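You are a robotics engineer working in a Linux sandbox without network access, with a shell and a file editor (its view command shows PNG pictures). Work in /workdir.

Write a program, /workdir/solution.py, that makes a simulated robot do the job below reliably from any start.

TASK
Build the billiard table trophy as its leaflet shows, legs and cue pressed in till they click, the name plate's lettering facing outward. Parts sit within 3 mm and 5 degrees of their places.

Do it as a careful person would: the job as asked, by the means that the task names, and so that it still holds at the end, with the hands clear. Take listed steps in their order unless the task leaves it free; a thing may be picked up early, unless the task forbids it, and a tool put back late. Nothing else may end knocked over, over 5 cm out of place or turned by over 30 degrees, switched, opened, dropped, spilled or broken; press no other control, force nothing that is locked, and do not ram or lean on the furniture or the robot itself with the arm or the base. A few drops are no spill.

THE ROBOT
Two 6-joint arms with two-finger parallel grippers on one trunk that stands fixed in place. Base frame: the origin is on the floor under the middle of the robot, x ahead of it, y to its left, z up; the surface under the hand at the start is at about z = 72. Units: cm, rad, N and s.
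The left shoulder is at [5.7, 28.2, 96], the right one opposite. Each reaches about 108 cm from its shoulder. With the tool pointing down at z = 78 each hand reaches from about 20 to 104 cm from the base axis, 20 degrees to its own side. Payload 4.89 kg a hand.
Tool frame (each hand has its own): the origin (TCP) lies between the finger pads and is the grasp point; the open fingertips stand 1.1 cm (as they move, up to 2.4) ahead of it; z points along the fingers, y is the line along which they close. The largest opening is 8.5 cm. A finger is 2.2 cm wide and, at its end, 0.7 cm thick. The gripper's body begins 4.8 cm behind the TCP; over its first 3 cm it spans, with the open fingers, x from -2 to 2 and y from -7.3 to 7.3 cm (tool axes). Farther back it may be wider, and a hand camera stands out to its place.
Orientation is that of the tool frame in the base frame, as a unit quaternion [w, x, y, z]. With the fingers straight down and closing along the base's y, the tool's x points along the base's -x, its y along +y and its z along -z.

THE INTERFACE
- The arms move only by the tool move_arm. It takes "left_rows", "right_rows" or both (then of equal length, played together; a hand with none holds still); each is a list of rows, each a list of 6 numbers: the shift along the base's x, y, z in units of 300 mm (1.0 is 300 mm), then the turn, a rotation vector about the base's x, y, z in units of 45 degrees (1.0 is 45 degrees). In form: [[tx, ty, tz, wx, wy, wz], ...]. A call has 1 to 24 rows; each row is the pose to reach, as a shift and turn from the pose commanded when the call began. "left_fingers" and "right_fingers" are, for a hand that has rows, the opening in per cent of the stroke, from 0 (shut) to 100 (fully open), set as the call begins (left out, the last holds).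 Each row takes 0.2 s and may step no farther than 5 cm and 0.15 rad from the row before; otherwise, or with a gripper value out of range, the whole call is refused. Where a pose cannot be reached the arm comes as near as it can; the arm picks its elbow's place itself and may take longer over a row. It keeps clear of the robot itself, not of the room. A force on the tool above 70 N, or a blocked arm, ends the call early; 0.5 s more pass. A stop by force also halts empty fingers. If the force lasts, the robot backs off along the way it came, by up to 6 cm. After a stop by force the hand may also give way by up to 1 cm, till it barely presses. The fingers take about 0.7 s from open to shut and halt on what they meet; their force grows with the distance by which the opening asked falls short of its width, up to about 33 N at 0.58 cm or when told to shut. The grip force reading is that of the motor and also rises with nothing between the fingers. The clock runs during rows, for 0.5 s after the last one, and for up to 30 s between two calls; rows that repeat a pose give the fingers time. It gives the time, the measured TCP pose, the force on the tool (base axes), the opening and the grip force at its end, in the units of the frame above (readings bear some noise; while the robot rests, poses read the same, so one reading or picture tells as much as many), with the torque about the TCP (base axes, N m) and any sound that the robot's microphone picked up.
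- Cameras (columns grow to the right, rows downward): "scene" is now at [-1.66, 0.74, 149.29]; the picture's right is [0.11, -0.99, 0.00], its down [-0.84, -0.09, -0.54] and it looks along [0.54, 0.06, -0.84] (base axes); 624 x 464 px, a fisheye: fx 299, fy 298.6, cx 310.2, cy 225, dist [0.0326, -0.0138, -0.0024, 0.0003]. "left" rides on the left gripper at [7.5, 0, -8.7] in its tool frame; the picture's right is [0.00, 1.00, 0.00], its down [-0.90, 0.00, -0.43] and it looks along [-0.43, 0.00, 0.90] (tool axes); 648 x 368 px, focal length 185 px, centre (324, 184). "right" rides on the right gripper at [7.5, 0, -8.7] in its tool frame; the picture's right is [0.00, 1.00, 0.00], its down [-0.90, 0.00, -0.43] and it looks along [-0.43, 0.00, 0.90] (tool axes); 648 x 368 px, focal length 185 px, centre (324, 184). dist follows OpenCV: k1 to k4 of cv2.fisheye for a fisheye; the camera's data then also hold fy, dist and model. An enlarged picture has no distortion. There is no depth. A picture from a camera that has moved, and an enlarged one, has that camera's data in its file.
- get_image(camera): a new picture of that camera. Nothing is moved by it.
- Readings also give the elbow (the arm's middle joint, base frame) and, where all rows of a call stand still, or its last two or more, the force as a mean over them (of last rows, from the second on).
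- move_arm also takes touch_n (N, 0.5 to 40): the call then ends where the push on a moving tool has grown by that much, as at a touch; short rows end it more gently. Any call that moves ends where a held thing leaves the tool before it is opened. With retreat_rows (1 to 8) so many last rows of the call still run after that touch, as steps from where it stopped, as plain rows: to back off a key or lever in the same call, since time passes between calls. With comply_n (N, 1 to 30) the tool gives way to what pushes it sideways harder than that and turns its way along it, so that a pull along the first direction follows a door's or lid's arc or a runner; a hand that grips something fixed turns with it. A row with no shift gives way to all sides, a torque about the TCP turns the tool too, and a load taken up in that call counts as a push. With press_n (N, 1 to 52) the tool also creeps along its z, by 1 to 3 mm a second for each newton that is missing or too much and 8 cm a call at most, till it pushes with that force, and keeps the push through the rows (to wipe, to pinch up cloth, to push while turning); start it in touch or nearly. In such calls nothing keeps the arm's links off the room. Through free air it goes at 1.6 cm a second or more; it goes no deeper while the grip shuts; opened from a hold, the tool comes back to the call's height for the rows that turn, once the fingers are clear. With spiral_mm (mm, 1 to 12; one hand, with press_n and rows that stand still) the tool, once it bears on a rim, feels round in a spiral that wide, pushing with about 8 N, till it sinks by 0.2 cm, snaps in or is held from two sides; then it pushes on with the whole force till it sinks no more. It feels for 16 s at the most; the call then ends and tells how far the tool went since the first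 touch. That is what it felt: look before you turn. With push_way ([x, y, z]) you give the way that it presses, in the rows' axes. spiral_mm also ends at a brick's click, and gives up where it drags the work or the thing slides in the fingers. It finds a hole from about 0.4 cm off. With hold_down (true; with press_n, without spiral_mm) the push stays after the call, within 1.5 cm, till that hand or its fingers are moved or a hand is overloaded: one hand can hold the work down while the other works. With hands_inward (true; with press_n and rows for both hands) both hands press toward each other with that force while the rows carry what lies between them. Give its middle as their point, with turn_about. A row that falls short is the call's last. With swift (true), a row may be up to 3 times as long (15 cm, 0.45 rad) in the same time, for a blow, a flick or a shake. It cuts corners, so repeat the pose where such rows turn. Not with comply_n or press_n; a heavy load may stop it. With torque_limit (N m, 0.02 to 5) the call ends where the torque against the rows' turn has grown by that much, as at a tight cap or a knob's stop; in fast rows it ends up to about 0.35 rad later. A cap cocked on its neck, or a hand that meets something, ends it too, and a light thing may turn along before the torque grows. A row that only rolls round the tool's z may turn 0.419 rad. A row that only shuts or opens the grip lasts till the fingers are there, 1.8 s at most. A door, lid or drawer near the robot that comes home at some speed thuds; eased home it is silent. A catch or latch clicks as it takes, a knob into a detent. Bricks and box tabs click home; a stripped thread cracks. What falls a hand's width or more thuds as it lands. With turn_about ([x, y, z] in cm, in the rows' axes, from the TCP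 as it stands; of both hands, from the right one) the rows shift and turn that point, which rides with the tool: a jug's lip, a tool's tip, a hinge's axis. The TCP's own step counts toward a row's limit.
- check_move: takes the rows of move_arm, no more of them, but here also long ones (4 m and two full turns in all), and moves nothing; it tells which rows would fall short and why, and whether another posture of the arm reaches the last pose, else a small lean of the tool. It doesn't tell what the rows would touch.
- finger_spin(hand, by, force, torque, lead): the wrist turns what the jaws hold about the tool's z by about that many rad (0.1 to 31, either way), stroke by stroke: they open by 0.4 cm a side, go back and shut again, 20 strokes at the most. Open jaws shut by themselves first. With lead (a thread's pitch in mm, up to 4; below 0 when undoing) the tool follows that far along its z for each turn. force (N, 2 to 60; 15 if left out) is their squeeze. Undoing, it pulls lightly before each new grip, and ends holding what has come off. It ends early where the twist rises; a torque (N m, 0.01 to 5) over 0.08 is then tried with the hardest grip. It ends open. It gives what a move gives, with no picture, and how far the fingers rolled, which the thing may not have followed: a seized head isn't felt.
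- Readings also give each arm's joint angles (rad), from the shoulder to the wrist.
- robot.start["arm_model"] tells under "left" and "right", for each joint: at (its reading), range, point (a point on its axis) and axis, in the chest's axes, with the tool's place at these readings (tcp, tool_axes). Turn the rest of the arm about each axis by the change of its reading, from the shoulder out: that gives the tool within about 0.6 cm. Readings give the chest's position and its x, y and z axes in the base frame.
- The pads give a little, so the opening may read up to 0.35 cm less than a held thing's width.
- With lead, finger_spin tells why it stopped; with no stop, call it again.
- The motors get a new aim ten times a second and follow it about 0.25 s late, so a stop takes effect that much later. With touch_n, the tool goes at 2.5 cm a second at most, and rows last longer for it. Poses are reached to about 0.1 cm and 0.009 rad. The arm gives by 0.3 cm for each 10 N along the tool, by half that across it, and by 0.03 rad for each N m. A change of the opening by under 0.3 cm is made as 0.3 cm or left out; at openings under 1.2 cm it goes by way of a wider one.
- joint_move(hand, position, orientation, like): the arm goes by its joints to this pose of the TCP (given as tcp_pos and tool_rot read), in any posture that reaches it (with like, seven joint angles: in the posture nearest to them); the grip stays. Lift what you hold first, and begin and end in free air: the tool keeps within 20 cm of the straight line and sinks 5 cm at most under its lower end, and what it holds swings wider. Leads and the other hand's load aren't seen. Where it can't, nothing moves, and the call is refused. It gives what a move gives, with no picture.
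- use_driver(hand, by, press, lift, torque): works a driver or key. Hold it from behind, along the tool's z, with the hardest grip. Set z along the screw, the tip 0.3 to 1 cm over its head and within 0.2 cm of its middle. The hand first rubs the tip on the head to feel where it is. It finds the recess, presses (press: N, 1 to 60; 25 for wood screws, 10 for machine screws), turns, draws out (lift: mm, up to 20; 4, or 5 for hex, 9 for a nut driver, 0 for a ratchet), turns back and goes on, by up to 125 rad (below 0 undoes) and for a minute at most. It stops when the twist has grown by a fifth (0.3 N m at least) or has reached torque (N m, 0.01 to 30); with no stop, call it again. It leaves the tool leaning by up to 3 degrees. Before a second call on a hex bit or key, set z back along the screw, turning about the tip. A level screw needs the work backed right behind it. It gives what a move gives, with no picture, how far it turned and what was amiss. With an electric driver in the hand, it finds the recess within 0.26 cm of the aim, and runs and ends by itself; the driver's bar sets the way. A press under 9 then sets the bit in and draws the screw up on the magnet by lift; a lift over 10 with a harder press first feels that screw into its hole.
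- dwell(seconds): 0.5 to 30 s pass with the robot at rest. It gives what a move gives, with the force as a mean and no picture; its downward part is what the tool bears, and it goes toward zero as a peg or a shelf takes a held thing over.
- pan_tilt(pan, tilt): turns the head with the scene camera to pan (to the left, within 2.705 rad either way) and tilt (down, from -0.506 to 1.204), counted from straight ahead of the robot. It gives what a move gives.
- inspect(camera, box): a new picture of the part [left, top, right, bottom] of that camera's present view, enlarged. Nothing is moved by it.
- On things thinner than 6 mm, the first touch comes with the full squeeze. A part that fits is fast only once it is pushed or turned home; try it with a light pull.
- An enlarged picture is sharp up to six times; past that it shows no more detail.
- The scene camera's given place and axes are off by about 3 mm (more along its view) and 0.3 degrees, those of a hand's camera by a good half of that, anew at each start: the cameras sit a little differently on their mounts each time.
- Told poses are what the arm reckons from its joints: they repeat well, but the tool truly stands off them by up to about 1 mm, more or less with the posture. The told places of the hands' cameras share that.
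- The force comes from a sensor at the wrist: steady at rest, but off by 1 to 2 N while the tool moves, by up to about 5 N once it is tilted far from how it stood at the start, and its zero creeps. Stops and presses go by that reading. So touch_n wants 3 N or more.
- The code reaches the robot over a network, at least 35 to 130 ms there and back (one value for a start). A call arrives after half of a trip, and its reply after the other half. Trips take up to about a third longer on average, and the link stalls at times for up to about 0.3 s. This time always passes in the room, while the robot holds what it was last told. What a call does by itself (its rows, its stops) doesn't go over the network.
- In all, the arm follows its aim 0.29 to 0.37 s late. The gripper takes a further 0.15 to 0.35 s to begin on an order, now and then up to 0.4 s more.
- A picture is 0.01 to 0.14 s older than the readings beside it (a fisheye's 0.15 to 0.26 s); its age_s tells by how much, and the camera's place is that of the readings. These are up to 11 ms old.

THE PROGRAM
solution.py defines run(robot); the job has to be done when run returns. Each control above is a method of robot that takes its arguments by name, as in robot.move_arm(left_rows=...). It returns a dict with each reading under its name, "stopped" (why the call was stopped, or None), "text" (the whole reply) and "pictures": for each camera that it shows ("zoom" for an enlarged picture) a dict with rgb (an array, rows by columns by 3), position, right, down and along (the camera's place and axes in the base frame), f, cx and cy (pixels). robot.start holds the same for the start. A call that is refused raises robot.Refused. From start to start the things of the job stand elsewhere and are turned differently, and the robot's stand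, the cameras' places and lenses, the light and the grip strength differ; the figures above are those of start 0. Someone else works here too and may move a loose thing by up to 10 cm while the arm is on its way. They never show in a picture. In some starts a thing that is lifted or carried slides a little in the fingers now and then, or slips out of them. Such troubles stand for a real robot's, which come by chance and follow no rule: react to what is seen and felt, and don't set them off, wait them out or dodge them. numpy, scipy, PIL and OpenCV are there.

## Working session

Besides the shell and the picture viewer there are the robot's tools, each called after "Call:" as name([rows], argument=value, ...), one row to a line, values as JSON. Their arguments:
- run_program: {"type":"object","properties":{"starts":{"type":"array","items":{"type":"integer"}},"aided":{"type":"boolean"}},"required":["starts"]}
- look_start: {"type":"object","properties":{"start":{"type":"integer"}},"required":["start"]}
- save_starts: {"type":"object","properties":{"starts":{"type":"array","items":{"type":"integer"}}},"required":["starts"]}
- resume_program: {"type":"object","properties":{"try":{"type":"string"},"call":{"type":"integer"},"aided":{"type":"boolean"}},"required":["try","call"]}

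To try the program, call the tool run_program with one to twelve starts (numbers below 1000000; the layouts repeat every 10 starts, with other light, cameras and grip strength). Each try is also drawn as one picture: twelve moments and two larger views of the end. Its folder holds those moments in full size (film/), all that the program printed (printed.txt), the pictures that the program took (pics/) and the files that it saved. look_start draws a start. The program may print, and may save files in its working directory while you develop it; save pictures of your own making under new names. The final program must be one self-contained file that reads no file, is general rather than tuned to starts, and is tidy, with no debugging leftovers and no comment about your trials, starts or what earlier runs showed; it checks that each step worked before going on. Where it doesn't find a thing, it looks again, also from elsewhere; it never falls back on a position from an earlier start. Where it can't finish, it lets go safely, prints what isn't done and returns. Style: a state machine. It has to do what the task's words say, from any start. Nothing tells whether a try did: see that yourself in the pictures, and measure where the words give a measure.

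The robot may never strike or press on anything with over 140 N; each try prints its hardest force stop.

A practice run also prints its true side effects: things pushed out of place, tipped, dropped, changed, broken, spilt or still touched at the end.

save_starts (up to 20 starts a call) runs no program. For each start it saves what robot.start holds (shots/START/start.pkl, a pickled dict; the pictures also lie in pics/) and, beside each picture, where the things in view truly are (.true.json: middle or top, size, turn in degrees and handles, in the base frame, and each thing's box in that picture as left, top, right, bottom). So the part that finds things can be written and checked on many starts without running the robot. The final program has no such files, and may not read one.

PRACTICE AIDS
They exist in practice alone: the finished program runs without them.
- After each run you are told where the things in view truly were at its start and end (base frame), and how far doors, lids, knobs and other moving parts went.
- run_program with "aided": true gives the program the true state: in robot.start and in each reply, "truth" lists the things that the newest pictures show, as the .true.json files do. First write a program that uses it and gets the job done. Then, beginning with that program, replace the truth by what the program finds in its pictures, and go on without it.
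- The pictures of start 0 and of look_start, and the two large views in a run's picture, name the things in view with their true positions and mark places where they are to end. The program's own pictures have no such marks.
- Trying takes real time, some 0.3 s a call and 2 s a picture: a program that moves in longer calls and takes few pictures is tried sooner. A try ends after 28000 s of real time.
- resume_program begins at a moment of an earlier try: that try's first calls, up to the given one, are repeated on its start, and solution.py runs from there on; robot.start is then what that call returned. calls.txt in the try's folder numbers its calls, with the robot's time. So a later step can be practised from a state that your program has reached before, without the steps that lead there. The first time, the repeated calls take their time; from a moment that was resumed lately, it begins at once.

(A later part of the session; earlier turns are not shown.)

```bash
cd /workdir; cat src/a_head.py src/b_shapes.py
```

```text
"""Builds the billiard table trophy with two arms.

Lengths are in cm and angles in rad.  A pose is a 4 x 4 matrix.  Every thing on the bench has a
small solid model; the models are found in the pictures by colour and fitted to the edges there,
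and the same models tell which grips and paths are free.
"""
from dataclasses import dataclass, field
from enum import Enum, auto
from functools import cached_property, lru_cache
from itertools import product

import cv2
import numpy as np
from scipy.ndimage import maximum_filter1d
from scipy.optimize import least_squares
from scipy.spatial.transform import Rotation

BENCH_Z = 72.0
X, Y, Z = np.eye(3)
deg = np.radians
CLOCK = [0, 0]  # DBG
import time, pickle  # DBG
np.set_printoptions(precision=2, suppress=True, linewidth=200)  # DBG
def note(*a): open('log.txt', 'a').write('%3d %5.1f ' % (CLOCK[1], CLOCK[0]) + ' '.join('%.2f' % x if isinstance(x, (float, np.floating)) else ps(x) if getattr(x, 'shape', 0) == (4, 4) else str(x) for x in a) + '\n')  # DBG
def ps(T): return '(%.2f %.2f %.2f | %.1f %.1f %.1f)' % (*T[:3, 3], *Rotation.from_matrix(T[:3, :3]).as_euler('xyz', degrees=True))  # DBG


# ---------------------------------------------------------------------------- poses

def pose(place=(0, 0, 0), turn=(0, 0, 0)):
    """The pose with this place and this rotation vector."""
    T = np.eye(4)
    T[:3, :3] = Rotation.from_rotvec(turn).as_matrix()
    T[:3, 3] = place
    return T


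def flat(x, y, z, yaw=0.0):
    return pose((x, y, z), (0, 0, yaw))


def inv(T):
    out = np.eye(4)
    out[:3, :3] = T[:3, :3].T
    out[:3, 3] = -T[:3, :3].T @ T[:3, 3]
    return out


def carry(T, points):
    return np.asarray(points, float) @ T[:3, :3].T + T[:3, 3]


def turn_of(T):
    return Rotation.from_matrix(T[:3, :3]).as_rotvec()


def yaw_of(T):
    return np.arctan2(T[1, 0], T[0, 0])


def shifted(T, shift):
    return pose(shift) @ T


def raised(T, height):
    return shifted(T, height * Z)


def unit(v):
    v = np.asarray(v, float)
    return v / np.maximum(np.linalg.norm(v, axis=-1, keepdims=True), 1e-9)


def dot(a, b):
    return np.einsum('...k,...k->...', a, b)


def gap_between(A, B):
    """Distance and angle between two poses."""
    return np.linalg.norm(A[:3, 3] - B[:3, 3]), np.linalg.norm(turn_of(A @ inv(B)))


def frange(low, high, step):
    """Evenly spread values from low to high, no farther apart than step."""
    return np.linspace(low, high, int(np.ceil(abs(high - low) / step - 1e-9)) + 1)


# ---------------------------------------------------------------------------- solid models

BENCH, BLUE, WOOD, BLACK, BRASS, PALE, RED, IVORY, GREEN = range(9)
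BOX, ROUND, SPHERE = range(3)


class Solids:
    """Boxes, cylinders and spheres, kept in arrays for distances and lines of sight."""

    def __init__(self, poses=(), halves=(), kinds=()):
        self.poses = np.reshape(poses, (-1, 4, 4))
        self.halves = np.reshape(halves, (-1, 3))
        self.kinds = np.asarray(kinds, int)

    def __add__(self, other):
        return Solids(np.concatenate([self.poses, other.poses]), np.vstack([self.halves, other.halves]),
                      np.concatenate([self.kinds, other.kinds]))

    def at(self, T):
        return Solids(T @ self.poses, self.halves, self.kinds)

    def only(self, keep):
        return Solids(self.poses[keep], self.halves[keep], self.kinds[keep])

    def local(self, points):
        return (points[None] - self.poses[:, None, :3, 3]) @ self.poses[:, :3, :3]

    def distances(self, points):
        """Signed distance of each point (columns) from each solid (rows)."""
        q = np.abs(self.local(points))
        turned, ball = self.kinds == ROUND, self.kinds == SPHERE
        q[turned, :, 0], q[turned, :, 1] = np.hypot(q[turned, :, 0], q[turned, :, 1]), -99
        q[ball, :, 0], q[ball, :, 1:] = np.linalg.norm(q[ball], axis=2), -99
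        q -= self.halves[:, None]
        inside = np.minimum(np.maximum(np.maximum(q[..., 0], q[..., 1]), q[..., 2]), 0)
        np.maximum(q, 0, out=q)
        return np.sqrt(dot(q, q)) + inside

    @cached_property
    def bounds(self):
        extent = np.einsum('nij,nj->ni', np.abs(self.poses[:, :3, :3]), self.halves)
        return self.poses[:, :3, 3] - extent, self.poses[:, :3, 3] + extent

    def clearance(self, balls, most=2.0):
        """The least room between the solids and the balls (rows of middle and radius), up to most."""
        points, reach = balls[:, :3], balls[:, 3:] + most
        low, high = self.bounds
        some = np.flatnonzero(np.all((low < (points + reach).max(0)) & (high > (points - reach).min(0)), axis=1))
        close = np.ones((len(some), len(points)), bool)
        for k in range(3):
            close &= (low[some, k, None] < points[:, k] + reach[:, 0]) & (high[some, k, None] > points[:, k] - reach[:, 0])
        if not close.any():
            return most
        balls = balls[close.any(0)]
        return min(most, (self.only(some[close.any(1)]).distances(balls[:, :3]) - balls[:, 3]).min())

    def near(self, point, reach):
        return self.only(self.distances(np.array([point]))[:, 0] < reach)

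    def hide(self, points, eye, shrink=0.05):
        """Which of the points are hidden from the eye."""
        start = self.local(points)
        ray = self.local(eye[None]) - start + 1e-9
        half = self.halves[:, None] - shrink
        a, b = (-half - start) / ray, (half - start) / ray
        enter, leave = np.minimum(a, b).max(2), np.maximum(a, b).min(2)
        for kind, axes in ((ROUND, 2), (SPHERE, 3)):
            k = self.kinds == kind
            s, r = start[k, :, :axes], ray[k, :, :axes]
            middle = -dot(s, r) / dot(r, r)
            chord = middle ** 2 - (dot(s, s) - half[k, :, 0] ** 2) / dot(r, r)
            chord = np.sign(chord) * np.sqrt(np.abs(chord))
            enter[k], leave[k] = np.maximum(enter[k], middle - chord), np.minimum(leave[k], middle + chord)
        return (np.maximum(enter, 0) < np.minimum(leave, 1)).any(0)


class Shape:
    """A thing's model: its solids, the edges that a camera can see, and points of its skin.

    A row of `edges` holds a point, the edge's direction, the normals of the two faces that meet
    there and their colour.  A row of `skin` holds a point, its normal and its colour.
    """

    def __init__(self, spacing=0.3):
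        self.spacing = spacing
        self.solids = Solids()
        self.edges = np.zeros((0, 13))
        self.skin = np.zeros((0, 7))
        self.cones = []
        self.radius = None

    @staticmethod
    def rows(points, *columns):
        return np.hstack([points] + [np.broadcast_to(c, (len(points), np.shape(c)[-1])) for c in columns])

    def add_edges(self, points, along, normal_a, normal_b, colour):
        self.edges = np.vstack([self.edges, self.rows(points, along, normal_a, normal_b, [colour])])

    def add_skin(self, points, normal, colour):
        self.skin = np.vstack([self.skin, self.rows(points, normal, [colour])])

    def middles(self, half, step):
        count = max(1, int(round(2 * half / step)))
        return ((np.arange(count) + 0.5) / count * 2 - 1) * half

    def box(self, xs, ys, zs, colour, frame=np.eye(4), solid=True):
        low, high = np.transpose([xs, ys, zs])
        T, half = frame @ pose((low + high) / 2), (high - low) / 2
        axes, middle = T[:3, :3].T, T[:3, 3]
        for i, j, k in ((0, 1, 2), (1, 2, 0), (2, 0, 1)):
            line = middle + self.middles(half[i], self.spacing)[:, None] * axes[i]
            for a in (-1, 1):
                for b in (-1, 1):
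                    points = line + a * half[j] * axes[j] + b * half[k] * axes[k]
                    self.add_edges(points, axes[i], a * axes[j], b * axes[k], colour)
            u, v = np.meshgrid(self.middles(half[j], 2 * self.spacing), self.middles(half[k], 2 * self.spacing))
            face = middle + u.reshape(-1, 1) * axes[j] + v.reshape(-1, 1) * axes[k]
            for a in (-1, 1):
                self.add_skin(face + a * half[i] * axes[i], a * axes[i], colour)
        if solid:
            self.solids += Solids(T, half, [BOX])
        return self

    def ring(self, radius):
        angles = self.middles(np.pi, min(0.55, self.spacing / radius))
        return np.column_stack([np.cos(angles), np.sin(angles), 0 * angles])

    def lathe(self, x, y, profile, colour):
        """A turned body on an upright axis; the profile lists (z, radius) from below."""
        foot = np.array([x, y, 0.0])
        slopes = [(r1 - r0) / (z1 - z0) for (z0, r0), (z1, r1) in zip(profile, profile[1:])]
        for i, (z, r) in enumerate(profile):
            out = self.ring(r)
            below = unit(out - slopes[i - 1] * Z) if i else -Z + 0 * out
            above = unit(out - slopes[i] * Z) if i < len(slopes) else Z + 0 * out
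            if above[0, 2] > below[0, 2]:
                self.add_edges(foot + z * Z + r * out, np.cross(Z, out), below, above, colour)
        for (z0, r0), (z1, r1), slope in zip(profile, profile[1:], slopes):
            for z in (z0 + z1) / 2 + self.middles((z1 - z0) / 2, self.spacing):
                r = r0 + slope * (z - z0)
                out = self.ring(r)[::2]
                self.cones.append((x, y, z, r, slope, colour))
                self.add_skin(foot + z * Z + r * out, unit(out - slope * Z), colour)
            count = int(abs(r1 - r0) / 0.16) + 1
            for share in (np.arange(count) + 0.5) / count:
                r = r0 + (r1 - r0) * share
                self.solids += Solids(pose((x, y, z0 + (z1 - z0) * share)), (r, r, (z1 - z0) / 2 / count), [ROUND])
        return self

    def spot(self, x, y, z, radius, colour):
        """A hole or a dot in a face of this colour that looks up."""
        out, middle = self.ring(radius), np.array([x, y, z])
        self.add_edges(middle + radius * out, np.cross(Z, out), Z, Z - 0.01 * out, colour)
        self.skin = self.skin[np.linalg.norm(self.skin[:, :3] - middle, axis=1) > radius + 0.1]
        return self

    def slot(self, y, z, half_length, half_width, colour):
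        line = np.array([0, y, z]) + self.middles(half_length, self.spacing)[:, None] * X
        for side in (-1, 1):
            self.add_edges(line + side * half_width * Y, X, Z, Z - 0.01 * side * Y, colour)
            self.add_edges(np.array([[side * half_length, y, z]]), Y, Z, Z - 0.01 * side * X, colour)
        self.skin = self.skin[np.linalg.norm(self.skin[:, None, :3] - line, axis=2).min(1) > half_width + 0.1]
        return self

    def sphere(self, radius, colour):
        self.radius, self.colour = radius, colour
        self.solids += Solids(np.eye(4), [radius] * 3, [SPHERE])
        for z in self.middles(1, 0.25):
            out = self.ring(1)[::2] * np.sqrt(1 - z * z) + z * Z
            self.add_skin(radius * out, out, colour)
        return self

    def done(self):
        """Drops the edges and skin that lie in seams."""
        point, a, b = self.edges[:, :3], self.edges[:, 6:9], self.edges[:, 9:12]
        boxes = self.solids.only(self.solids.kinds == BOX)
        if len(boxes.kinds):
            seam = [boxes.distances(point + 0.05 * side).min(0) < -0.01 for side in (a - b, b - a, a + b)]
            self.edges = self.edges[~np.any(seam, 0)]
            self.skin = self.skin[boxes.distances(self.skin[:, :3] + 0.05 * self.skin[:, 3:6]).min(0) > 0]
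        self.cones = np.reshape(self.cones, (-1, 6))
        self.points = np.vstack([self.skin[:, :3], self.edges[::2, :3]])
        self.low, self.high = self.points.min(0), self.points.max(0)
        self.middle = (self.low + self.high) / 2
        self.size = np.linalg.norm(self.points - self.middle, axis=1).max()
        return self

    def outline(self, eye):
        """The edges as seen from the eye: rows of point, direction, outward way, colour, weight."""
        if self.radius:
            distance, toward = np.linalg.norm(eye), unit(eye)
            u = unit(np.cross(toward, [0.3, 0.5, 0.1]))
            out = self.ring(2) @ np.array([u, np.cross(toward, u), toward])
            share = self.radius / distance
            points = self.radius * (share * toward + np.sqrt(1 - share ** 2) * out)
            return self.rows(points, np.cross(toward, out), out, [self.colour], [1])
        point, along, a, b, colour = np.split(self.edges, [3, 6, 9, 12], axis=1)
        sight = unit(eye - point)
        face_a, face_b, sharp = dot(a, sight), dot(b, sight), dot(a, b)
        front, back = np.maximum(face_a, face_b), np.minimum(face_a, face_b)
        marking, crease = sharp > 0.9999, back > 0.05
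        weight = np.where(marking, front > 0.2, np.where(crease, 0.3 * (sharp < 0.5), front > 0.0))
        outward = np.where(marking[:, None], unit(b - a), a + b)
        found = [self.rows(point, along, outward, colour, weight[:, None])[weight > 0]]
        x, y, z, r, slope, colour = self.cones.T
        cosine = (r + slope * (eye[2] - z)) / np.hypot(eye[0] - x, eye[1] - y)
        for side in (-1, 1):
            angle = np.arctan2(eye[1] - y, eye[0] - x) + side * np.arccos(np.clip(cosine, -1, 1))
            out = np.column_stack([np.cos(angle), np.sin(angle), 0 * angle])
            points = np.column_stack([x, y, z]) + r[:, None] * out
            rows = self.rows(points, unit(Z + slope[:, None] * out), out, colour[:, None], [1])
            found.append(rows[np.abs(cosine) < 0.98])
        return np.vstack(found)


def pin(top, foot):
    return [(foot, 0.295), (top - 0.15, 0.295), (top, 0.18)]


def both(half):
    return -half, half


def plinth_shape():
    shape = Shape(0.4).box(both(12), both(8.2), (0, PLINTH_TOP), PALE)
    for x, y in LEG_HOLES + [CUE_HOLE]:
        shape.spot(x, y, PLINTH_TOP, 0.6, PALE)
    return shape.slot(SLOT_Y, PLINTH_TOP, 4.05, 0.19, PALE).done()


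def holder_shape():
    shape = Shape(0.4).box(both(7.18), both(13.48), (0, HOLDER_TOP), PALE)
    for x, y in HOLDER_LEG_HOLES + HOLDER_BALL_HOLES:
        shape.spot(x, y, HOLDER_TOP, 0.7, PALE)
    return shape.done()


def leg_shape():
    body = [(1.2, 1.07), (1.56, 1.095), (1.92, 0.835), (2.7, 0.915), (3.65, 1.13), (LEG_SHOULDER, 1.14)]
    shape = Shape(0.2).lathe(0, 0, [(0, 0.455), (0.16, 0.58), (1.2, 0.58)], WOOD).lathe(0, 0, body, WOOD)
    return shape.lathe(0, 0, pin(6.2, LEG_SHOULDER), BRASS).done()


def beam_shape():
    shape = Shape().box(both(8.98), both(0.9), (0, BEAM_TOP), BLACK)
    for side in (-1, 1):
        shape.spot(6.6 * side, 0, BEAM_TOP, 0.36, BLACK).lathe(8.2 * side, 0, pin(3.8, BEAM_TOP), BRASS)
    return shape.lathe(0, 0, pin(2.35, BEAM_TOP), BRASS).done()


def slate_shape(half_width, pin_x, ball_hole):
    shape = Shape().box(both(half_width), both(5.3), (0, 0.9), BLUE).spot(*ball_hole, 0.9, 0.7, BLUE)
    return shape.spot(pin_x, 4.4, 0.9, 0.36, BLUE).spot(pin_x, -4.4, 0.9, 0.36, BLUE).done()


def rail_shape(lower, upper, half_width, cushion, holes, dots):
    """A rail along x with its cushion toward +y."""
    shape = Shape(0.25).box(both(lower), both(half_width), (0, 0.7), WOOD)
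    shape.box(both(upper), both(half_width), (0.7, 1.4), WOOD)
    shape.box(both(cushion), (half_width, half_width + 0.4), (0.35, 1.27), BLUE)
    for x in both(holes):
        shape.spot(x, 0, 1.4 if upper > lower else 0.7, 0.36, WOOD)
    for x in dots:
        shape.spot(x, 0, 1.4, 0.12, WOOD)
    return shape.done()


def cue_shape():
    shape = Shape().lathe(0, 0, [(0, 0.455), (0.16, 0.58), (1.2, 0.58)], BRASS).lathe(0, 0, [(1.2, 0.71), (1.45, 0.71)], BRASS)
    shape.lathe(0, 0, [(1.45, 0.55), (6.65, 0.505)], RED).lathe(0, 0, [(6.65, 0.505), (13.6, 0.25)], BENCH)
    return shape.lathe(0, 0, [(13.6, 0.25), (14.1, 0.25)], PALE).lathe(0, 0, [(14.1, 0.24), (14.3, 0.24)], BLUE).done()


def bead_shape(colour):
    return Shape().lathe(0, 0, [(0, 1.4), (0.45, 1.77), (1.35, 1.77), (1.8, 1.4)], colour).spot(0, 0, 1.8, 0.45, colour).done()


def bar_shape():
    shape = Shape(0.5).box(both(9.47), both(2.89), (0, 1.42), WOOD)
    for x in (-6.1, 0, 6.1):
        shape.spot(x, 0, 1.42, 0.36, WOOD)
    return shape.done()


def abacus_shape():
    shape = Shape(0.6).box(both(12), both(4.5), (0, 0.8), PALE).box(both(9.4), both(2.9), (0.8, 2.2), WOOD)
    for x in (-6.1, 0, 6.1):
        shape.lathe(x, 0, [(2.2, 0.35), (19, 0.35)], BENCH)
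    return shape.done()


PLINTH_TOP, HOLDER_TOP, LEG_SHOULDER, BEAM_TOP = 2.6, 1.8, 5.2, 1.6
LEG_HOLES = [(-6.6, 5.8), (6.6, 5.8), (-6.6, -3.0), (6.6, -3.0)]
CUE_HOLE, SLOT_Y = (10.4, -6.2), -6.4
HOLDER_LEG_HOLES = [(-3, -11), (3, -11), (-3, -5), (3, -5)]
HOLDER_BALL_HOLES = [(-5.2, 1), (0, 1), (5.2, 1)]

SHAPES = {
    'plinth': plinth_shape(),
    'holder': holder_shape(),
    'leg': leg_shape(),
    'beam': beam_shape(),
    'middle slate': slate_shape(2.88, 0, (0, 0)),
    'end slate': slate_shape(2.98, 2.2, (-1.0, -1.4)),
    'short rail': rail_shape(5.29, 3.39, 0.78, 2.99, 4.4, 1.7 * np.arange(-1, 2)),
    'long rail': rail_shape(7.29, 8.99, 0.88, 6.83, 8.2, 1.8 * np.arange(-3, 4)),
    'white ball': Shape().sphere(1.1, IVORY).done(),
    'red ball': Shape().sphere(1.1, RED).done(),
    'yellow ball': Shape().sphere(1.1, BRASS).done(),
    'plate': Shape(0.25).box(both(4), both(0.15), (0, 3.8), BRASS).done(),
    'cue': cue_shape(),
    'leaflet': Shape(1.0).box(both(21), (0, 0.3), (0, 29.7), PALE, pose((0, 0, 0.2), (-deg(30), 0, 0))).done(),
    'score board': Shape(0.6).box(both(9.0), both(2.4), (0, 1.95), PALE).box(both(7.7), both(0.2), (1.95, 16.3), GREEN).done(),
    'abacus': abacus_shape(),
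    'bar': bar_shape(),
    'nut': Shape().lathe(0, 0, [(0, 1.39), (1, 1.39)], BRASS).spot(0, 0, 1, 0.35, BRASS).done(),
    'white bead': bead_shape(IVORY),
    'red bead': bead_shape(RED),
    'yellow bead': bead_shape(BRASS),
}
```

```bash
cd /workdir; cat src/c_vision.py src/d_find.py
```

```text
# ---------------------------------------------------------------------------- pictures

COLOUR_MODEL = np.array([
    # colour, share, then mean and spread of log(red/green), log(blue/green) and log(green), the bench's being 0
    (BENCH, 0.87, -0.01, 0.01, 0.05, 0.03, 0.05, 0.10),
    (BENCH, 0.13, 0.08, -0.21, -0.18, 0.04, 0.10, 0.13),
    (BLUE, 0.51, -1.12, 0.77, -0.38, 0.14, 0.05, 0.14),
    (BLUE, 0.25, -0.85, 0.65, -0.33, 0.11, 0.05, 0.12),
    (BLUE, 0.24, -0.58, 0.61, -1.16, 0.30, 0.15, 0.41),
    (WOOD, 0.24, 0.26, -0.19, -0.81, 0.05, 0.14, 0.25),
    (WOOD, 0.21, 0.36, -0.58, -0.99, 0.05, 0.25, 0.25),
    (WOOD, 0.18, 0.45, -1.37, -1.25, 0.05, 0.29, 0.29),
    (WOOD, 0.17, 0.12, 0.04, -0.51, 0.06, 0.09, 0.20),
    (WOOD, 0.12, -0.06, 0.20, -0.09, 0.06, 0.06, 0.19),
    (WOOD, 0.08, 0.52, -0.73, -2.02, 0.09, 0.23, 0.25),
    (BLACK, 0.54, -0.05, 0.15, -0.90, 0.04, 0.06, 0.33),
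    (BLACK, 0.36, 0.31, -0.69, -1.97, 0.06, 0.12, 0.24),
    (BLACK, 0.10, 0.17, -0.45, -1.43, 0.06, 0.23, 0.30),
    (BRASS, 0.40, 0.14, -1.29, -0.56, 0.04, 0.37, 0.28),
    (BRASS, 0.29, 0.26, -2.13, -0.51, 0.07, 0.47, 0.21),
    (BRASS, 0.21, 0.05, -0.40, -0.26, 0.05, 0.22, 0.34),
    (BRASS, 0.10, 0.29, -1.00, -1.26, 0.08, 0.48, 0.40),
    (PALE, 0.77, -0.17, 0.25, 0.18, 0.03, 0.05, 0.14),
    (PALE, 0.16, 0.09, -0.23, -0.67, 0.06, 0.20, 0.28),
    (PALE, 0.07, -0.12, 0.16, -0.79, 0.04, 0.07, 0.40),
    (RED, 0.67, 1.61, -0.82, -1.95, 0.39, 0.48, 0.35),
    (RED, 0.33, 0.87, -0.44, -1.09, 0.24, 0.54, 0.34),
    (IVORY, 0.72, -0.14, 0.20, 0.16, 0.04, 0.06, 0.15),
    (IVORY, 0.28, 0.00, -0.04, -0.30, 0.09, 0.19, 0.24),
    (GREEN, 1.00, -0.70, -0.42, -1.60, 0.15, 0.15, 0.30),
])


def colour_table():
    """For each step of red/green, blue/green and brightness, how likely each colour is."""
    steps = np.stack(np.meshgrid(*[np.arange(n) for n in COLOUR_STEPS], indexing='ij'), -1)
    features = (steps / COLOUR_SCALE + COLOUR_LOW).astype(np.float32)
    table = np.zeros(COLOUR_STEPS + (GREEN + 1,), np.float32)
    for colour, share, *figures in COLOUR_MODEL:
        off = (features - figures[:3]) / figures[3:]
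        table[..., int(colour)] += share ** 0.5 / np.prod(figures[3:]) * (1 + dot(off, off) / 9) ** -4.5
    return (table / table.max(-1, keepdims=True)) ** 0.4


COLOUR_STEPS, COLOUR_SCALE, COLOUR_LOW = (100, 72, 24), np.array([36, 22, 6.5]), np.array([-1.3, -2.1, -3.0])
COLOUR_TABLE = colour_table()


def bench_colour(rgb):
    """The colour that the bench has in a picture; all other colours are judged against it."""
    pixels = rgb.reshape(-1, 3) + 4.0
    red, blue = np.log(pixels[:, 0] / pixels[:, 1]), np.log(pixels[:, 2] / pixels[:, 1])
    like = (red > 0.1) & (red < 0.45) & (blue > -0.7) & (blue < -0.15) & (pixels[:, 1] > 90)
    return np.median(pixels[like], axis=0) - 4 if like.sum() > 500 else np.array([185.0, 145.0, 100.0])


def merged(tiles, focal=1400.0):
    """One picture made of several enlarged parts of the same view."""
    spans = [(np.array([[0, 0], t['rgb'].shape[1::-1]]) - [t['cx'], t['cy']]) * focal / t['f'] for t in tiles]
    low, high = np.floor(np.min(spans, axis=(0, 1))), np.ceil(np.max(spans, axis=(0, 1)))
    size = tuple((high - low).astype(int))
    rgb = np.zeros(size[::-1] + (3,), np.uint8)
    for tile, span in zip(tiles, spans):
        scale = focal / tile['f']
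        warp = np.column_stack([scale * np.eye(2), span[0] - low + (scale - 1) / 2])
        cv2.warpAffine(tile['rgb'], warp, size, rgb, cv2.INTER_LINEAR, cv2.BORDER_TRANSPARENT)
    return dict(tiles[0], rgb=rgb, f=focal, cx=-low[0], cy=-low[1])


class View:
    """A pinhole picture and the pose of its camera (x right, y down, z along the view)."""

    def __init__(self, picture, bench, correction=np.eye(4), blockers=Solids()):
        axes = np.column_stack([picture[name] for name in ('right', 'down', 'along')])
        self.told = pose(picture['position'], Rotation.from_matrix(axes).as_rotvec())
        self.camera = self.told @ correction
        self.focal = picture['f']
        self.centre = np.array([picture['cx'], picture['cy']]) - 0.5
        self.image = cv2.GaussianBlur(picture['rgb'].astype(np.float32), (0, 0), 0.8)
        self.size = np.array(self.image.shape[1::-1])
        self.bench, self.blockers = bench, blockers

    @cached_property
    def cells(self):
        """Each pixel's row in the table of colours."""
        red, green, blue = cv2.split(np.log(cv2.blur(self.image, (3, 3)) / self.bench.astype(np.float32) + 0.04))
        index = 0
        for feature, low, scale, steps in zip((red - green, blue - green, green), COLOUR_LOW, COLOUR_SCALE, COLOUR_STEPS):
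            index = index * steps + np.clip(np.rint((feature - low) * scale), 0, steps - 1).astype(np.int32)
        return index

    def spots(self, pixels):
        return tuple(np.clip(np.rint(pixels[..., k]), 0, self.size[k] - 1).astype(int) for k in (1, 0))

    def match(self, points, colour):
        """How well the picture shows this colour at these points, from 0 to 1."""
        return self.match_at(self.project(points), colour)

    def match_at(self, pixels, colour):
        return COLOUR_TABLE.reshape(-1, GREEN + 1)[self.cells[self.spots(pixels)], colour] * self.shows(pixels, 0)

    def contrast(self, points, others):
        step = self.image[self.spots(self.project(points))] - self.image[self.spots(self.project(others))]
        return np.minimum(np.sqrt(dot(step, step)) / 50, 1)

    @property
    def eye(self):
        return self.camera[:3, 3]

    def project(self, points):
        q = (points - self.eye) @ self.camera[:3, :3]
        return self.centre + self.focal * q[..., :2] / np.maximum(q[..., 2:], 0.5)

    def shows(self, pixels, margin=3):
        return np.all((pixels > margin) & (pixels < self.size - 1 - margin), axis=-1)

    def on_level(self, pixel, z):
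        ray = self.camera[:3, :3] @ np.append((np.asarray(pixel) - self.centre) / self.focal, 1)
        return self.eye + ray * (z - self.eye[2]) / ray[2]

    def sample(self, image, pixels):
        pixels = pixels.astype(np.float32)
        return cv2.remap(image, pixels[..., 0], pixels[..., 1], cv2.INTER_LINEAR, borderMode=cv2.BORDER_REPLICATE)


@dataclass
class Fit:
    """A model's fitted pose, the share of its edges found there, and the pose's uncertainty."""
    pose: np.ndarray
    quality: float = 0.0
    seen: float = 0.0
    error: np.ndarray = field(default_factory=lambda: np.full(6, np.inf))
    marks: list = field(default_factory=list)


class EdgeSearch:
    """The edges of a model at one pose, and how sharply the pictures change across each of them."""
    STEP = 0.5
    BIAS = 0.5          # px by which blur moves the sharpest edge toward its dark side

    def __init__(self, shape, T, views, blockers, frame, reach):
        parts = [self.gather(shape, T, view, blockers, frame) for view in views]
        self.views, self.parts = views, parts
        self.rates = np.vstack([p['rates'] for p in parts])
        self.weight = np.concatenate([p['weight'] for p in parts])
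        self.whole = max(p['whole'] for p in parts)
        self.count = len(self.weight)
        if self.count:
            self.spread = np.linalg.norm(self.rates * reach, axis=1)
            half = int(np.clip(2.5 * np.percentile(self.spread, 90) + 5, 6, 90) / self.STEP)
            self.offsets = np.arange(-half, half + 1) * self.STEP
            profiles = [self.profiles(view, part) for view, part in zip(views, parts) if len(part['weight'])]
            self.strength, self.lean, self.suited = np.concatenate(profiles, axis=1)

    @staticmethod
    def gather(shape, T, view, blockers, frame):
        eye = carry(inv(T), view.eye)
        rows = shape.outline(eye)
        if not shape.radius:
            rows = rows[~shape.solids.hide(rows[:, :3] + 0.12 * unit(eye - rows[:, :3]), eye)]
        whole = rows[:, 10].sum()
        points = carry(T, rows[:, :3])
        keep = view.shows(view.project(points), 5)
        beside = points + 0.1 * unit(rows[:, 6:9]) @ T[:3, :3].T
        keep[keep] = ~(blockers + view.blockers).hide(beside[keep] + 0.05 * unit(view.eye - points[keep]), view.eye, 0)
        rows, points = rows[keep], points[keep]
        pixels = view.project(points)
        along, outward = (view.project(points + 0.01 * rows[:, k:k + 3] @ T[:3, :3].T) - pixels for k in (3, 6))
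        normal = unit(along)[:, ::-1] * [1, -1]
        normal *= np.where(dot(normal, outward) < 0, -1, 1)[:, None]
        pull = np.column_stack([dot(normal, view.project(points + 0.01 * axis) - pixels) * 100 for axis in np.eye(3)])
        rates = np.hstack([pull @ frame[:3, :3], np.cross(points - frame[:3, 3], pull) @ frame[:3, :3]])
        return dict(points=points, pixels=pixels, normal=normal, rates=rates, colour=rows[:, 9].astype(int),
                    weight=rows[:, 10], plain=rows[:, 10] < 1, whole=whole)

    def profiles(self, view, part):
        normal = part['normal'][:, None]
        line = part['pixels'][:, None] + self.offsets[None, :, None] * normal
        across = normal[..., ::-1] * [1, -1]
        colours = sum(view.sample(view.image, line + k * across) for k in (-1.5, 0, 1.5)) / 3
        change, lean = np.zeros((2,) + line.shape[:2])
        change[:, 2:-2] = np.linalg.norm(colours[:, 4:] - colours[:, :-4], axis=2)
        light = colours.sum(2) + 15
        lean[:, 4:-4] = (light[:, :-8] - light[:, 8:]) / (light[:, :-8] + light[:, 8:])
        own = view.match_at(line, part['colour'][:, None])
        suited = (0.3 + 0.7 * np.roll(own, 6, axis=1)) * (1 - 0.35 * np.roll(own, -6, axis=1))
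        return change / (change + 18) * view.shows(line, 1), lean, np.where(part['plain'][:, None], 1, suited)

    def scores(self, steps, slack):
        """How well each of these changes of the pose puts the model's edges on those of the pictures."""
        width = max(1, int(round(slack / self.STEP)))
        table = cv2.blur(maximum_filter1d(self.strength * self.suited, width + 1, axis=1), (width | 1, 1))
        index = np.rint(steps @ self.rates.T / self.STEP).astype(int) + len(self.offsets) // 2
        return table[np.arange(self.count), np.clip(index, 0, len(self.offsets) - 1)] @ self.weight

    def best_step(self, reach, rng):
        """A search by chance over the changes of pose, narrowed round the best ones."""
        centres, width = np.zeros((1, 6)), 1.0
        spread = np.median(self.spread)
        while True:
            count = 2500 if width == 1 else 800
            steps = np.vstack([centres, centres[rng.integers(len(centres), size=count)]
                               + rng.normal(size=(count, 6)) * reach * width])
            score = self.scores(steps, 0.35 * width * spread) / self.weight.sum()
            score -= 0.004 * np.sum((steps / reach) ** 2, axis=1)
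            centres = steps[np.argsort(-score)[:12]]
            if width * spread < 1.5:
                return centres[0]
            width *= 0.45

    def nearest(self, step, window):
        """For each edge, the offset and strength of the best mark near where this step puts it."""
        s, rows = self.strength, np.arange(self.count)
        peak = np.zeros(s.shape, bool)
        peak[:, 1:-1] = (s[:, 1:-1] >= s[:, :-2]) & (s[:, 1:-1] > s[:, 2:])
        merit = peak * s * np.exp(-0.5 * ((self.offsets - (self.rates @ step)[:, None]) / window) ** 2)
        k = np.clip(merit.argmax(1), 1, s.shape[1] - 2)
        left, middle, right = s[rows, k - 1], s[rows, k], s[rows, k + 1]
        fine = np.clip((left - right) / np.minimum(2 * (left - 2 * middle + right), -1e-9), -0.5, 0.5)
        return self.offsets[k] + fine * self.STEP - self.BIAS * self.lean[rows, k], middle * (merit.max(1) > 0)


def fit_shape(shape, guess, views, sigma, blockers=Solids(), frame=None, rounds=3):
    """Fits a model to the pictures, starting from a guess.

    sigma tells how far off the guess may be, along and about the axes of frame.
    """
    if frame is None:
        frame = pose(carry(guess, shape.middle))
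    sigma = np.maximum(sigma, 1e-5)
    rng = np.random.default_rng(0)
    total = np.zeros(6)

    def moved(change):
        return frame @ pose(change[:3], change[3:]) @ inv(frame) @ guess

    for turn in range(rounds):
        reach = sigma * (1, 0.25, 0.0)[min(turn, 2)] + 1e-6
        edges = EdgeSearch(shape, moved(total), views, blockers, frame @ pose(total[:3]), reach)
        if edges.count < 8:
            return Fit(guess)
        step = edges.best_step(reach, rng) if turn < 2 else np.zeros(6)
        for window in (3.0, 2.0, 1.5, 1.2):
            offsets, strength = edges.nearest(step, window)
            for _ in range(2):
                miss = offsets - edges.rates @ step
                weight = edges.weight * np.clip(strength / 0.6, 0, 1) ** 2 / (1 + (2 * miss / window) ** 2) ** 2
                trust = weight / (0.5 ** 2 * max(1, weight.sum() / 60))
                normal = (edges.rates.T * trust) @ edges.rates + np.diag(sigma ** -2)
                step = np.linalg.solve(normal, edges.rates.T @ (trust * offsets) - total / sigma ** 2)
        total += step
    found = np.clip((strength - 0.2) / 0.25, 0, 1) * np.exp(-0.5 * (miss / 1.3) ** 2)
    marks, first = [], 0
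    for part in edges.parts:
        rows = slice(first, first + len(part['weight']))
        marks.append((carry(inv(moved(total - step)), part['points']), part['pixels'] + offsets[rows, None] * part['normal'],
                      part['normal'], weight[rows]))
        first = rows.stop
    seen = min(1.0, edges.weight.sum() / edges.whole)
    return Fit(moved(total), found @ edges.weight / edges.weight.sum(), seen, np.sqrt(np.diag(np.linalg.inv(normal))), marks)


# ---------------------------------------------------------------------------- finding things

@dataclass(eq=False)
class Thing:
    kind: str
    pose: np.ndarray
    merit: float = 0.0
    seen: float = 0.0
    exact: bool = False         # measured from close by

    @property
    def shape(self):
        return SHAPES[self.kind]

    @property
    def solids(self):
        return self.shape.solids.at(self.pose)

    @property
    def middle(self):
        return carry(self.pose, self.shape.middle)

    @property
    def points(self):
        return carry(self.pose, self.shape.points)


def solids_of(things):
    return sum((thing.solids for thing in things), Solids())


def resting(kind, turn=(0, 0, 0)):
    """The pose of a thing turned so, with its middle over the origin and its lowest point on z = 0."""
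    T = pose(turn=turn) @ pose(-SHAPES[kind].middle)
    return shifted(T, -carry(T, SHAPES[kind].points)[:, 2].min() * Z)


@lru_cache(maxsize=None)
def probes(kind, sight):
    """Points that must show a model's colours, and pairs of points that lie across its outline."""
    shape, rng = SHAPES[kind], np.random.default_rng(0)
    eye = shape.middle + 1e5 * unit(sight)
    skin = shape.skin[shape.skin[:, 3:6] @ unit(sight) > 0.25]
    skin = skin[~shape.solids.hide(skin[:, :3] + 0.15 * skin[:, 3:6], eye)]
    colours = skin[:, 6].astype(int)
    share = (skin[:, 3:6] @ unit(sight)) / np.sqrt(np.bincount(colours)[colours])
    skin = skin[rng.choice(len(skin), 64, p=share / share.sum())]
    rim = shape.outline(eye)
    across = unit(np.cross(rim[:, 3:6], sight))
    across *= np.sign(dot(across, rim[:, 6:9]))[:, None] * grid_step(kind)
    outside = ~shape.solids.hide(rim[:, :3] + across - 3 * shape.size * unit(sight), eye)
    pick = rng.permutation(np.flatnonzero(outside))[:48]
    return skin[:, :3], skin[:, 6].astype(int), (rim[:, :3] - 0.7 * across)[pick], (rim[:, :3] + across)[pick]


def grid_step(kind):
    return float(np.clip(np.sort(SHAPES[kind].high - SHAPES[kind].low)[1] / 6, 0.4, 1.0))


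def bench_grid(area, step):
    """Points on the bench's level over an area, given by its lowest and highest x and y."""
    xs, ys = np.meshgrid(*(frange(low, high, step) for low, high in zip(*area)))
    return np.stack([xs, ys, np.full(xs.shape, BENCH_Z)], -1)


def bench_area(view):
    """The part of the bench that the arms reach, from its front and right edges on."""
    points = bench_grid(REACHED_AREA, 1.0)
    bare = cv2.morphologyEx((view.match(points, BENCH) > 0.7).astype(np.uint8), cv2.MORPH_OPEN, np.ones((5, 5)))
    labels = cv2.connectedComponents(bare)[1]
    top = points[labels == 1 + np.bincount(labels.ravel(), minlength=2)[1:].argmax()]
    return np.array([top[:, :2].min(0), REACHED_AREA[1]]) if len(top) > 300 else REACHED_AREA


def proposals(kind, rest, view, area, blockers, count):
    """The poses on the bench within the area where the colours suit the model best."""
    shape, step = SHAPES[kind], grid_step(kind)
    seeds = bench_grid(area, step)
    main = np.bincount(shape.skin[:, 6].astype(int)).argmax()
    hits = view.match(seeds + carry(rest, shape.middle), main).astype(np.float32)
    seeds = seeds[cv2.dilate(hits, np.ones((3, 3))) > 0.45]
    middles = seeds + carry(rest, shape.middle)
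    seeds = seeds[~blockers.hide(middles + 3 * (view.eye - middles) / (view.eye - middles)[:, 2:], view.eye)]
    extent = np.linalg.norm(carry(rest, shape.points)[:, :2], axis=1).max()
    swing = 0.3 if kind in FACING_THE_ROBOT else np.pi
    yaws = [0.0] if extent < 2 else frange(-swing, swing, min(0.25, 1.5 * step / extent))[1:] - np.pi / 2
    patches = np.rint(3 * unit(view.eye - seeds)[:, :2]) @ [1, 10]
    found = [np.zeros((0, 5))]
    for patch in np.unique(patches):
        places = seeds[patches == patch]
        toward = unit(view.eye - places.mean(0))
        for yaw in yaws:
            T = flat(0, 0, 0, yaw) @ rest
            skin, colours, inner, outer = probes(kind, tuple(np.rint(3 * toward @ T[:3, :3])))
            skin, inner, outer = carry(T, skin), carry(T, inner), carry(T, outer)
            at = places[view.match(places[:, None] + skin[:12], colours[:12]).mean(1) > 0.35][:, None]
            score = view.match(at + skin, colours).mean(1) * view.contrast(at + inner, at + outer).mean(1)
            found.append(np.column_stack([score, at[:, 0], np.full(len(at), yaw)])[score > 0.15])
    found, best = np.vstack(found), []
    while len(found) and len(best) < count:
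        _, x, y, z, yaw = found[found[:, 0].argmax()]
        best.append(flat(x, y, z, yaw) @ rest)
        apart = np.hypot(found[:, 1] - x, found[:, 2] - y) > max(1.3, 0.35 * extent)
        found = found[apart | (np.cos(found[:, 4] - yaw) < 0.93)]
    return best


def support_level(thing, others):
    """The height of the highest flat top under the thing's middle."""
    level = BENCH_Z
    for other in others:
        if other.kind in SUPPORTS and other is not thing:
            x, y, _ = carry(inv(other.pose), thing.middle)
            if abs(x) < other.shape.high[0] + 0.1 and abs(y) < other.shape.high[1] + 0.1:
                level = max(level, other.pose[2, 3] + other.shape.high[2])
    return level


def judged(kind, guess, views, sigma, others, frame=None):
    """The model fitted from this guess, with a merit for its edges and colours."""
    shape = SHAPES[kind]
    blockers = solids_of(others)
    blockers = blockers.only(blockers.distances(np.linspace(carry(guess, shape.middle), views[0].eye, 25)).min(1) < shape.size + 3)
    fit = fit_shape(shape, guess, views, sigma, blockers, frame)
    thing, matches = Thing(kind, fit.pose, seen=fit.seen), []
    for view in views:
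        skin, colours = probes(kind, tuple(np.rint(3 * unit(view.eye - thing.middle) @ fit.pose[:3, :3])))[:2]
        skin = carry(fit.pose, skin)
        shown = view.shows(view.project(skin)) & ~(blockers + view.blockers).hide(skin + 0.2 * unit(view.eye - skin), view.eye)
        matches += list(view.match(skin[shown], colours[shown]))
    if len(matches) > 5:
        thing.merit = fit.quality ** 1.5 * np.mean(matches) * min(1.0, 0.4 + fit.seen)
    return thing


def overlaps(thing, others):
    """Whether the thing would be in a place where another one is."""
    near = solids_of(other for other in others if other is not thing).near(thing.middle, thing.shape.size)
    core = thing.middle + 0.5 * (thing.points - thing.middle)
    return len(near.kinds) > 0 and np.mean(near.distances(core).min(0) < -0.05) > 0.1


def search(kinds, turn, view, area, others, count):
    """Things of these kinds that lie turned so, on the bench or on a flat top; the best first."""
    levels = sorted({0.0} | {round(o.shape.high[2], 1) for o in others if o.kind in SUPPORTS})
    tall = solids_of(other for other in others if other.shape.size > 10) + view.blockers
    found = []
    for kind in kinds:
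        sigma = np.array([1.3, 1.3, 0, 0, 0, 1.5 / SHAPES[kind].size]) * grid_step(kind) + [0, 0, 0.05, 0.003, 0.003, 0]
        for guess in proposals(kind, resting(kind, turn), view, area, tall, count):
            toward = view.eye - carry(guess, SHAPES[kind].middle)
            for level in levels if SHAPES[kind].size < 10 else [0.0]:
                raised = Thing(kind, shifted(guess, toward * level / toward[2]))
                if abs(support_level(raised, others) - BENCH_Z - level) < 0.3 and not overlaps(raised, others):
                    found.append(judged(kind, raised.pose, [view], sigma, others))
    return sorted(found, key=lambda thing: -thing.merit)


SUPPORTS = ('plinth', 'holder', 'middle slate', 'end slate', 'bar')
FACING_THE_ROBOT = ('leaflet', 'abacus')
REACHED_AREA = np.array([(15.0, -65.0), (114.0, 80.0)])
```

```bash
cd /workdir; cat src/e_world.py src/f_arm.py
```

```text
# ---------------------------------------------------------------------------- what stands where

UPRIGHT, LYING, ON_ITS_BACK = (0, 0, 0), (0, deg(89), 0), (-np.pi / 2, 0, 0)
STOCK = [
    # kinds that look alike, how many there are, how they lie on the bench, least merit
    (('plinth',), 1, UPRIGHT, 0.35),
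    (('holder',), 1, UPRIGHT, 0.35),
    (('leaflet',), 2, UPRIGHT, 0.12),
    (('score board',), 1, UPRIGHT, 0.18),
    (('bar',), 1, UPRIGHT, 0.3),
    (('abacus',), 1, UPRIGHT, 0.2),
    (('middle slate', 'end slate'), 3, UPRIGHT, 0.35),
    (('beam',), 2, UPRIGHT, 0.4),
    (('long rail',), 2, UPRIGHT, 0.4),
    (('short rail',), 2, UPRIGHT, 0.4),
    (('red bead', 'yellow bead', 'white bead', 'nut'), 6, UPRIGHT, 0.6),
    (('leg',), 4, LYING, 0.4),
    (('white ball',), 1, UPRIGHT, 0.45),
    (('red ball',), 1, UPRIGHT, 0.5),
    (('yellow ball',), 1, UPRIGHT, 0.55),
    (('cue',), 1, LYING, 0.4),
    (('plate',), 1, ON_ITS_BACK, 0.5),
]
IN_HOLDER = {
    'leg': [flat(x, y, 0.6) for x, y in HOLDER_LEG_HOLES],
    'cue': [flat(-5, 11.9, 0.6)],
    'plate': [flat(1.15, 7, 0.4)],
}


class World:
    """The things found so far."""

    def __init__(self):
        self.things = []
        self.area = REACHED_AREA

    def named(self, *kinds):
        return [thing for thing in self.things if thing.kind in kinds]

    def but(self, *left_out):
        return [thing for thing in self.things if thing not in left_out]

    def obstacles(self, *left_out):
        """All that is in the way, with the bench and the billiard table at its right."""
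        edge = self.area[0, 1] - 1
        fixed = Solids([pose((90, 0, BENCH_Z - 10)), pose((130, edge - 40, BENCH_Z - 1))], [(80, 150, 10), (80, 40, 10)], [BOX] * 2)
        return fixed + solids_of(self.but(*left_out))

    def discover(self, view, area, only=None):
        """Adds the missing things that the view shows, in the holder or within the area."""
        for kinds, count, turn, least in STOCK:
            if only and not set(kinds) & set(only):
                continue
            for holder in self.named('holder'):
                for seat in IN_HOLDER.get(kinds[0], []):
                    thing = judged(kinds[0], holder.pose @ seat, [view], [0.2, 0.2, 0.05, 0.01, 0.01, 0.01], self.things)
                    if thing.merit > 0.3 and len(self.named(*kinds)) < count and not overlaps(thing, self.but(holder)):
                        self.things.append(thing)
            missing = count - len(self.named(*kinds))
            for thing in search(kinds, turn, view, area, self.things, 4 * missing + 16) if missing > 0 else []:
                if thing.merit > least and len(self.named(*kinds)) < count and not overlaps(thing, self.things):
                    self.things.append(thing)


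# ---------------------------------------------------------------------------- the hands and arms

DOWN = pose(turn=(0, np.pi, 0))
STROKE = 8.53
UPPER_ARM, FOREARM, ARM_OFFSET, WRIST_SIDE, WRIST_LINK, TOOL_LENGTH = 42.5, 39.2, 13.4, 12.7, 10.0, 24.2
CAMERA = np.array([[0, -0.903, -0.43, 7.5], [1, 0, 0, 0], [0, -0.43, 0.903, -8.7], [0, 0, 0, 1]])
CAMERA_FOCAL, CAMERA_SIZE = 185.0, np.array([648, 368])


def tip_ahead(width):
    """How far the fingertips stand ahead of the TCP at this opening."""
    return np.sqrt(5.75 ** 2 - (3.7 - (STROKE - width) / 2) ** 2) - 3.3


@lru_cache(maxsize=None)
def hand_shapes(width):
    """Models of the fingers, of the links and body, and of the camera, in the tool's frame."""
    tip, gap = tip_ahead(width), width / 2
    fingers, body, camera = Shape(0.28), Shape(0.7), Shape(0.7)
    for frame in (np.eye(4), flat(0, 0, 0, np.pi)):
        fingers.box(both(1.1), (gap, gap + 0.7), (tip - 3.8, tip), BLACK, frame)
        fingers.box(both(0.75), (gap + 0.7, gap + 1.35), (tip - 3.0, tip - 0.7), BLACK, frame)
        body.box(both(1.0), (gap + 0.6, gap + 2.0), (tip - 3.9, tip - 3.0), BLACK, frame)
        body.box(both(1.4), (gap + 0.6, gap + 3.2), (tip - 5.6, tip - 3.9), BLACK, frame)
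        body.box(both(1.4), (3.0, max(6.3, gap + 3.1)), (-9.0, tip - 5.4), BLACK, frame)
        knuckle = frame @ pose((0, 1.27, -7.7), (-np.arcsin((gap - 0.57) / 5.75), 0, 0))
        body.box(both(1.95), both(0.55), (2.0, 6.3), BLACK, knuckle)
    body.box(both(2.0), both(3.8), (-7.8, -4.8), BLACK).box(both(3.3), both(4.0), (-10.2, -7.8), BLACK)
    body.lathe(0, 0, [(-19, 3.9), (-10.2, 3.9)], BLACK).box((-5.4, -3.5), both(1.8), (-12, -8.2), BLACK)
    camera.box((6.6, 9.8), both(1.4), (-11.4, -8.2), BLACK).box((3.5, 7), both(1.4), (-12.5, -10.5), BLACK)
    return fingers.done(), body.done(), camera.done()


@lru_cache(maxsize=None)
def hand_points(width):
    """Points all over the hand, each with the room that it wants round it."""
    return np.vstack([Shape.rows(shape.points, [room]) for shape, room in zip(hand_shapes(width), (0, 0.25, 0.4))])


def oriented(place, yaw, tilt=(0, 0, 0)):
    """The tool pointing down, turned by yaw and then tilted by a level rotation vector."""
    return pose(place, tilt) @ flat(0, 0, 0, yaw) @ DOWN


def yaw_and_tilt(T):
    axis = np.cross(-Z, T[:3, 2])
    tilt = unit(axis) * np.arctan2(np.linalg.norm(axis), -T[2, 2])
    return yaw_of(pose(turn=-tilt) @ T @ inv(DOWN)), tilt


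def wrapped(angle):
    return (angle + np.pi) % (2 * np.pi) - np.pi


@dataclass
class Posture:
    stretch: float          # from the shoulder to the wrist
    spin: float             # of the last joint
    yaw: float              # of the tool, counted on the way that the last joint can turn
    links: np.ndarray       # balls that cover the wrist and forearm

    @property
    def reached(self):
        return 25 < self.stretch < UPPER_ARM + FOREARM - 0.6 and abs(self.spin) < 2.97


class Rig:
    """The robot, its newest readings and the colour of the bench in each camera."""

    def __init__(self, robot):
        self.robot, self.reading = robot, robot.start
        self.bench = {name: bench_colour(picture['rgb']) for name, picture in robot.start['pictures'].items()}
        self.arms = [Arm(self, 'left', 1), Arm(self, 'right', -1)]

    def order(self, control, **arguments):
        self.reading = getattr(self.robot, control)(**arguments)
        CLOCK[:] = self.reading['time_s'], CLOCK[1] + 1  # DBG
        extra = {k: v for k, v in self.reading.items() if not k.startswith(('left', 'right', 'chest', 'head', 'text', 'pictures', 'time', 'truth')) and v}  # DBG
        if extra: note('    reply', extra)  # DBG
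        return self.reading

    def enlarged(self, camera, box):
        CLOCK[1] += 1  # DBG
        return self.robot.inspect(camera=camera, box=[int(edge) for edge in box])['pictures']['zoom']


class Arm:
    def __init__(self, rig, name, side):
        self.rig, self.name, self.side = rig, name, side
        self.shoulder = np.add(rig.reading['chest position'], rig.robot.start['arm_model'][name]['point'][0])
        self.parked = oriented((40, 62 * side, 112), 0)
        self.camera_error = np.eye(4)
        self.calibrated = False

    def reading(self, name):
        return self.rig.reading[f'{self.name}_{name}']

    @property
    def pose(self):
        return pose(self.reading('tcp_pos'), Rotation.from_quat(self.reading('tool_rot'), scalar_first=True).as_rotvec())

    @property
    def width(self):
        return float(np.clip(self.reading('gripper_width'), 0, STROKE))

    def posture(self, T):
        along = T[:3, 2]
        centre = T[:3, 3] - TOOL_LENGTH * along
        x, y, _ = centre - self.shoulder
        heading = np.arctan2(y, x) + self.side * np.arcsin(ARM_OFFSET / max(np.hypot(x, y), ARM_OFFSET))
        across = np.array([-np.sin(heading), np.cos(heading), 0])
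        link = unit(np.cross(along, across))
        bend = centre - WRIST_LINK * link
        wrist = bend + WRIST_SIDE * self.side * across
        stretch, out = np.linalg.norm(wrist - self.shoulder), unit(wrist - self.shoulder)
        part = (stretch ** 2 + UPPER_ARM ** 2 - FOREARM ** 2) / (2 * stretch)
        elbow = self.shoulder + part * out + np.sqrt(max(UPPER_ARM ** 2 - part ** 2, 0)) * np.cross(out, across)
        spin = np.arctan2(np.cross(link, T[:3, 0]) @ along, -link @ T[:3, 0])
        balls = np.vstack([centre + 5 * along, centre, (centre + bend) / 2, bend, (bend + wrist) / 2, np.linspace(wrist, elbow, 7)])
        return Posture(stretch, spin, heading + spin + wrapped(yaw_and_tilt(T)[0] - heading - spin), Shape.rows(balls, [6.5]))

    def between(self, A, B, step, turn_step=0.13):
        """Poses on the straight way from A (left out) to B."""
        yaws = np.array([self.posture(T).yaw for T in (A, B)])
        tilts = np.array([yaw_and_tilt(T)[1] for T in (A, B)])
        turn = abs(yaws[1] - yaws[0]) + np.linalg.norm(tilts[1] - tilts[0])
        count = max(1, int(np.ceil(max(np.linalg.norm(B[:3, 3] - A[:3, 3]) / step, turn / turn_step))))
        shares = np.column_stack([np.linspace(1, 0, count + 1), np.linspace(0, 1, count + 1)])[1:]
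        return [oriented(share @ [A[:3, 3], B[:3, 3]], share @ yaws, share @ tilts) for share in shares]

    def play(self, poses, width=None, **options):
        """Goes through the poses, one to a row; gives the reason for a stop, if there was one."""
        while poses:
            start, rows = self.pose, []
            while poses and len(rows) < 24 and (not rows or gap_between(poses[0], start)[1] < 2.6):
                T, *poses = poses
                rows.append([*((T[:3, 3] - start[:3, 3]) / 30), *(turn_of(T @ inv(start)) / deg(45))])
            order = {f'{self.name}_rows': np.array(rows).tolist()}
            if width is not None:
                order[f'{self.name}_fingers'] = float(np.clip(100 * width / STROKE, 0, 100))
            reply = self.rig.order('move_arm', **order, **options)
            if reply['stopped']:
                return reply['stopped']
            width = None
        return None

    def move(self, *corners, width=None, step=3.5):
        poses = []
        for A, B in zip((self.pose,) + corners, corners):
            poses += self.between(A, B, step) + [B]
        return self.play(poses, width)

    def feel(self, target, force=4.0, step=0.4):
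        """Goes straight toward the target, but only till something is touched."""
        return self.play(self.between(self.pose, target, step, 0.03), touch_n=force)

    def grip(self, width):
        self.play([self.pose], width)

    def look(self, points, margin=1.0):
        """A picture from the hand's camera, enlarged so that it just holds these points."""
        seen = carry(inv(self.pose @ CAMERA), points)
        depth = np.maximum(seen[:, 2:], 3)
        pixels = CAMERA_SIZE / 2 + CAMERA_FOCAL * seen[:, :2] / depth
        spans = np.clip([pixels - CAMERA_FOCAL * margin / depth, pixels + CAMERA_FOCAL * margin / depth], 0, CAMERA_SIZE)
        low, high = spans.min((0, 1)), spans.max((0, 1))
        size = CAMERA_SIZE * max(1 / 6, *((high - low) / CAMERA_SIZE))
        corner = np.clip((low + high - size) / 2, 0, CAMERA_SIZE - size)
        picture = self.rig.enlarged(self.name, np.rint([*corner, *(corner + size)]))
        fingers, body, _ = hand_shapes(round(self.width, 1))
        hand = fingers.solids + body.solids
        hand = Solids(self.pose @ hand.poses, hand.halves + 0.08, hand.kinds)
        return View(picture, self.rig.bench[self.name], self.camera_error, hand)
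```

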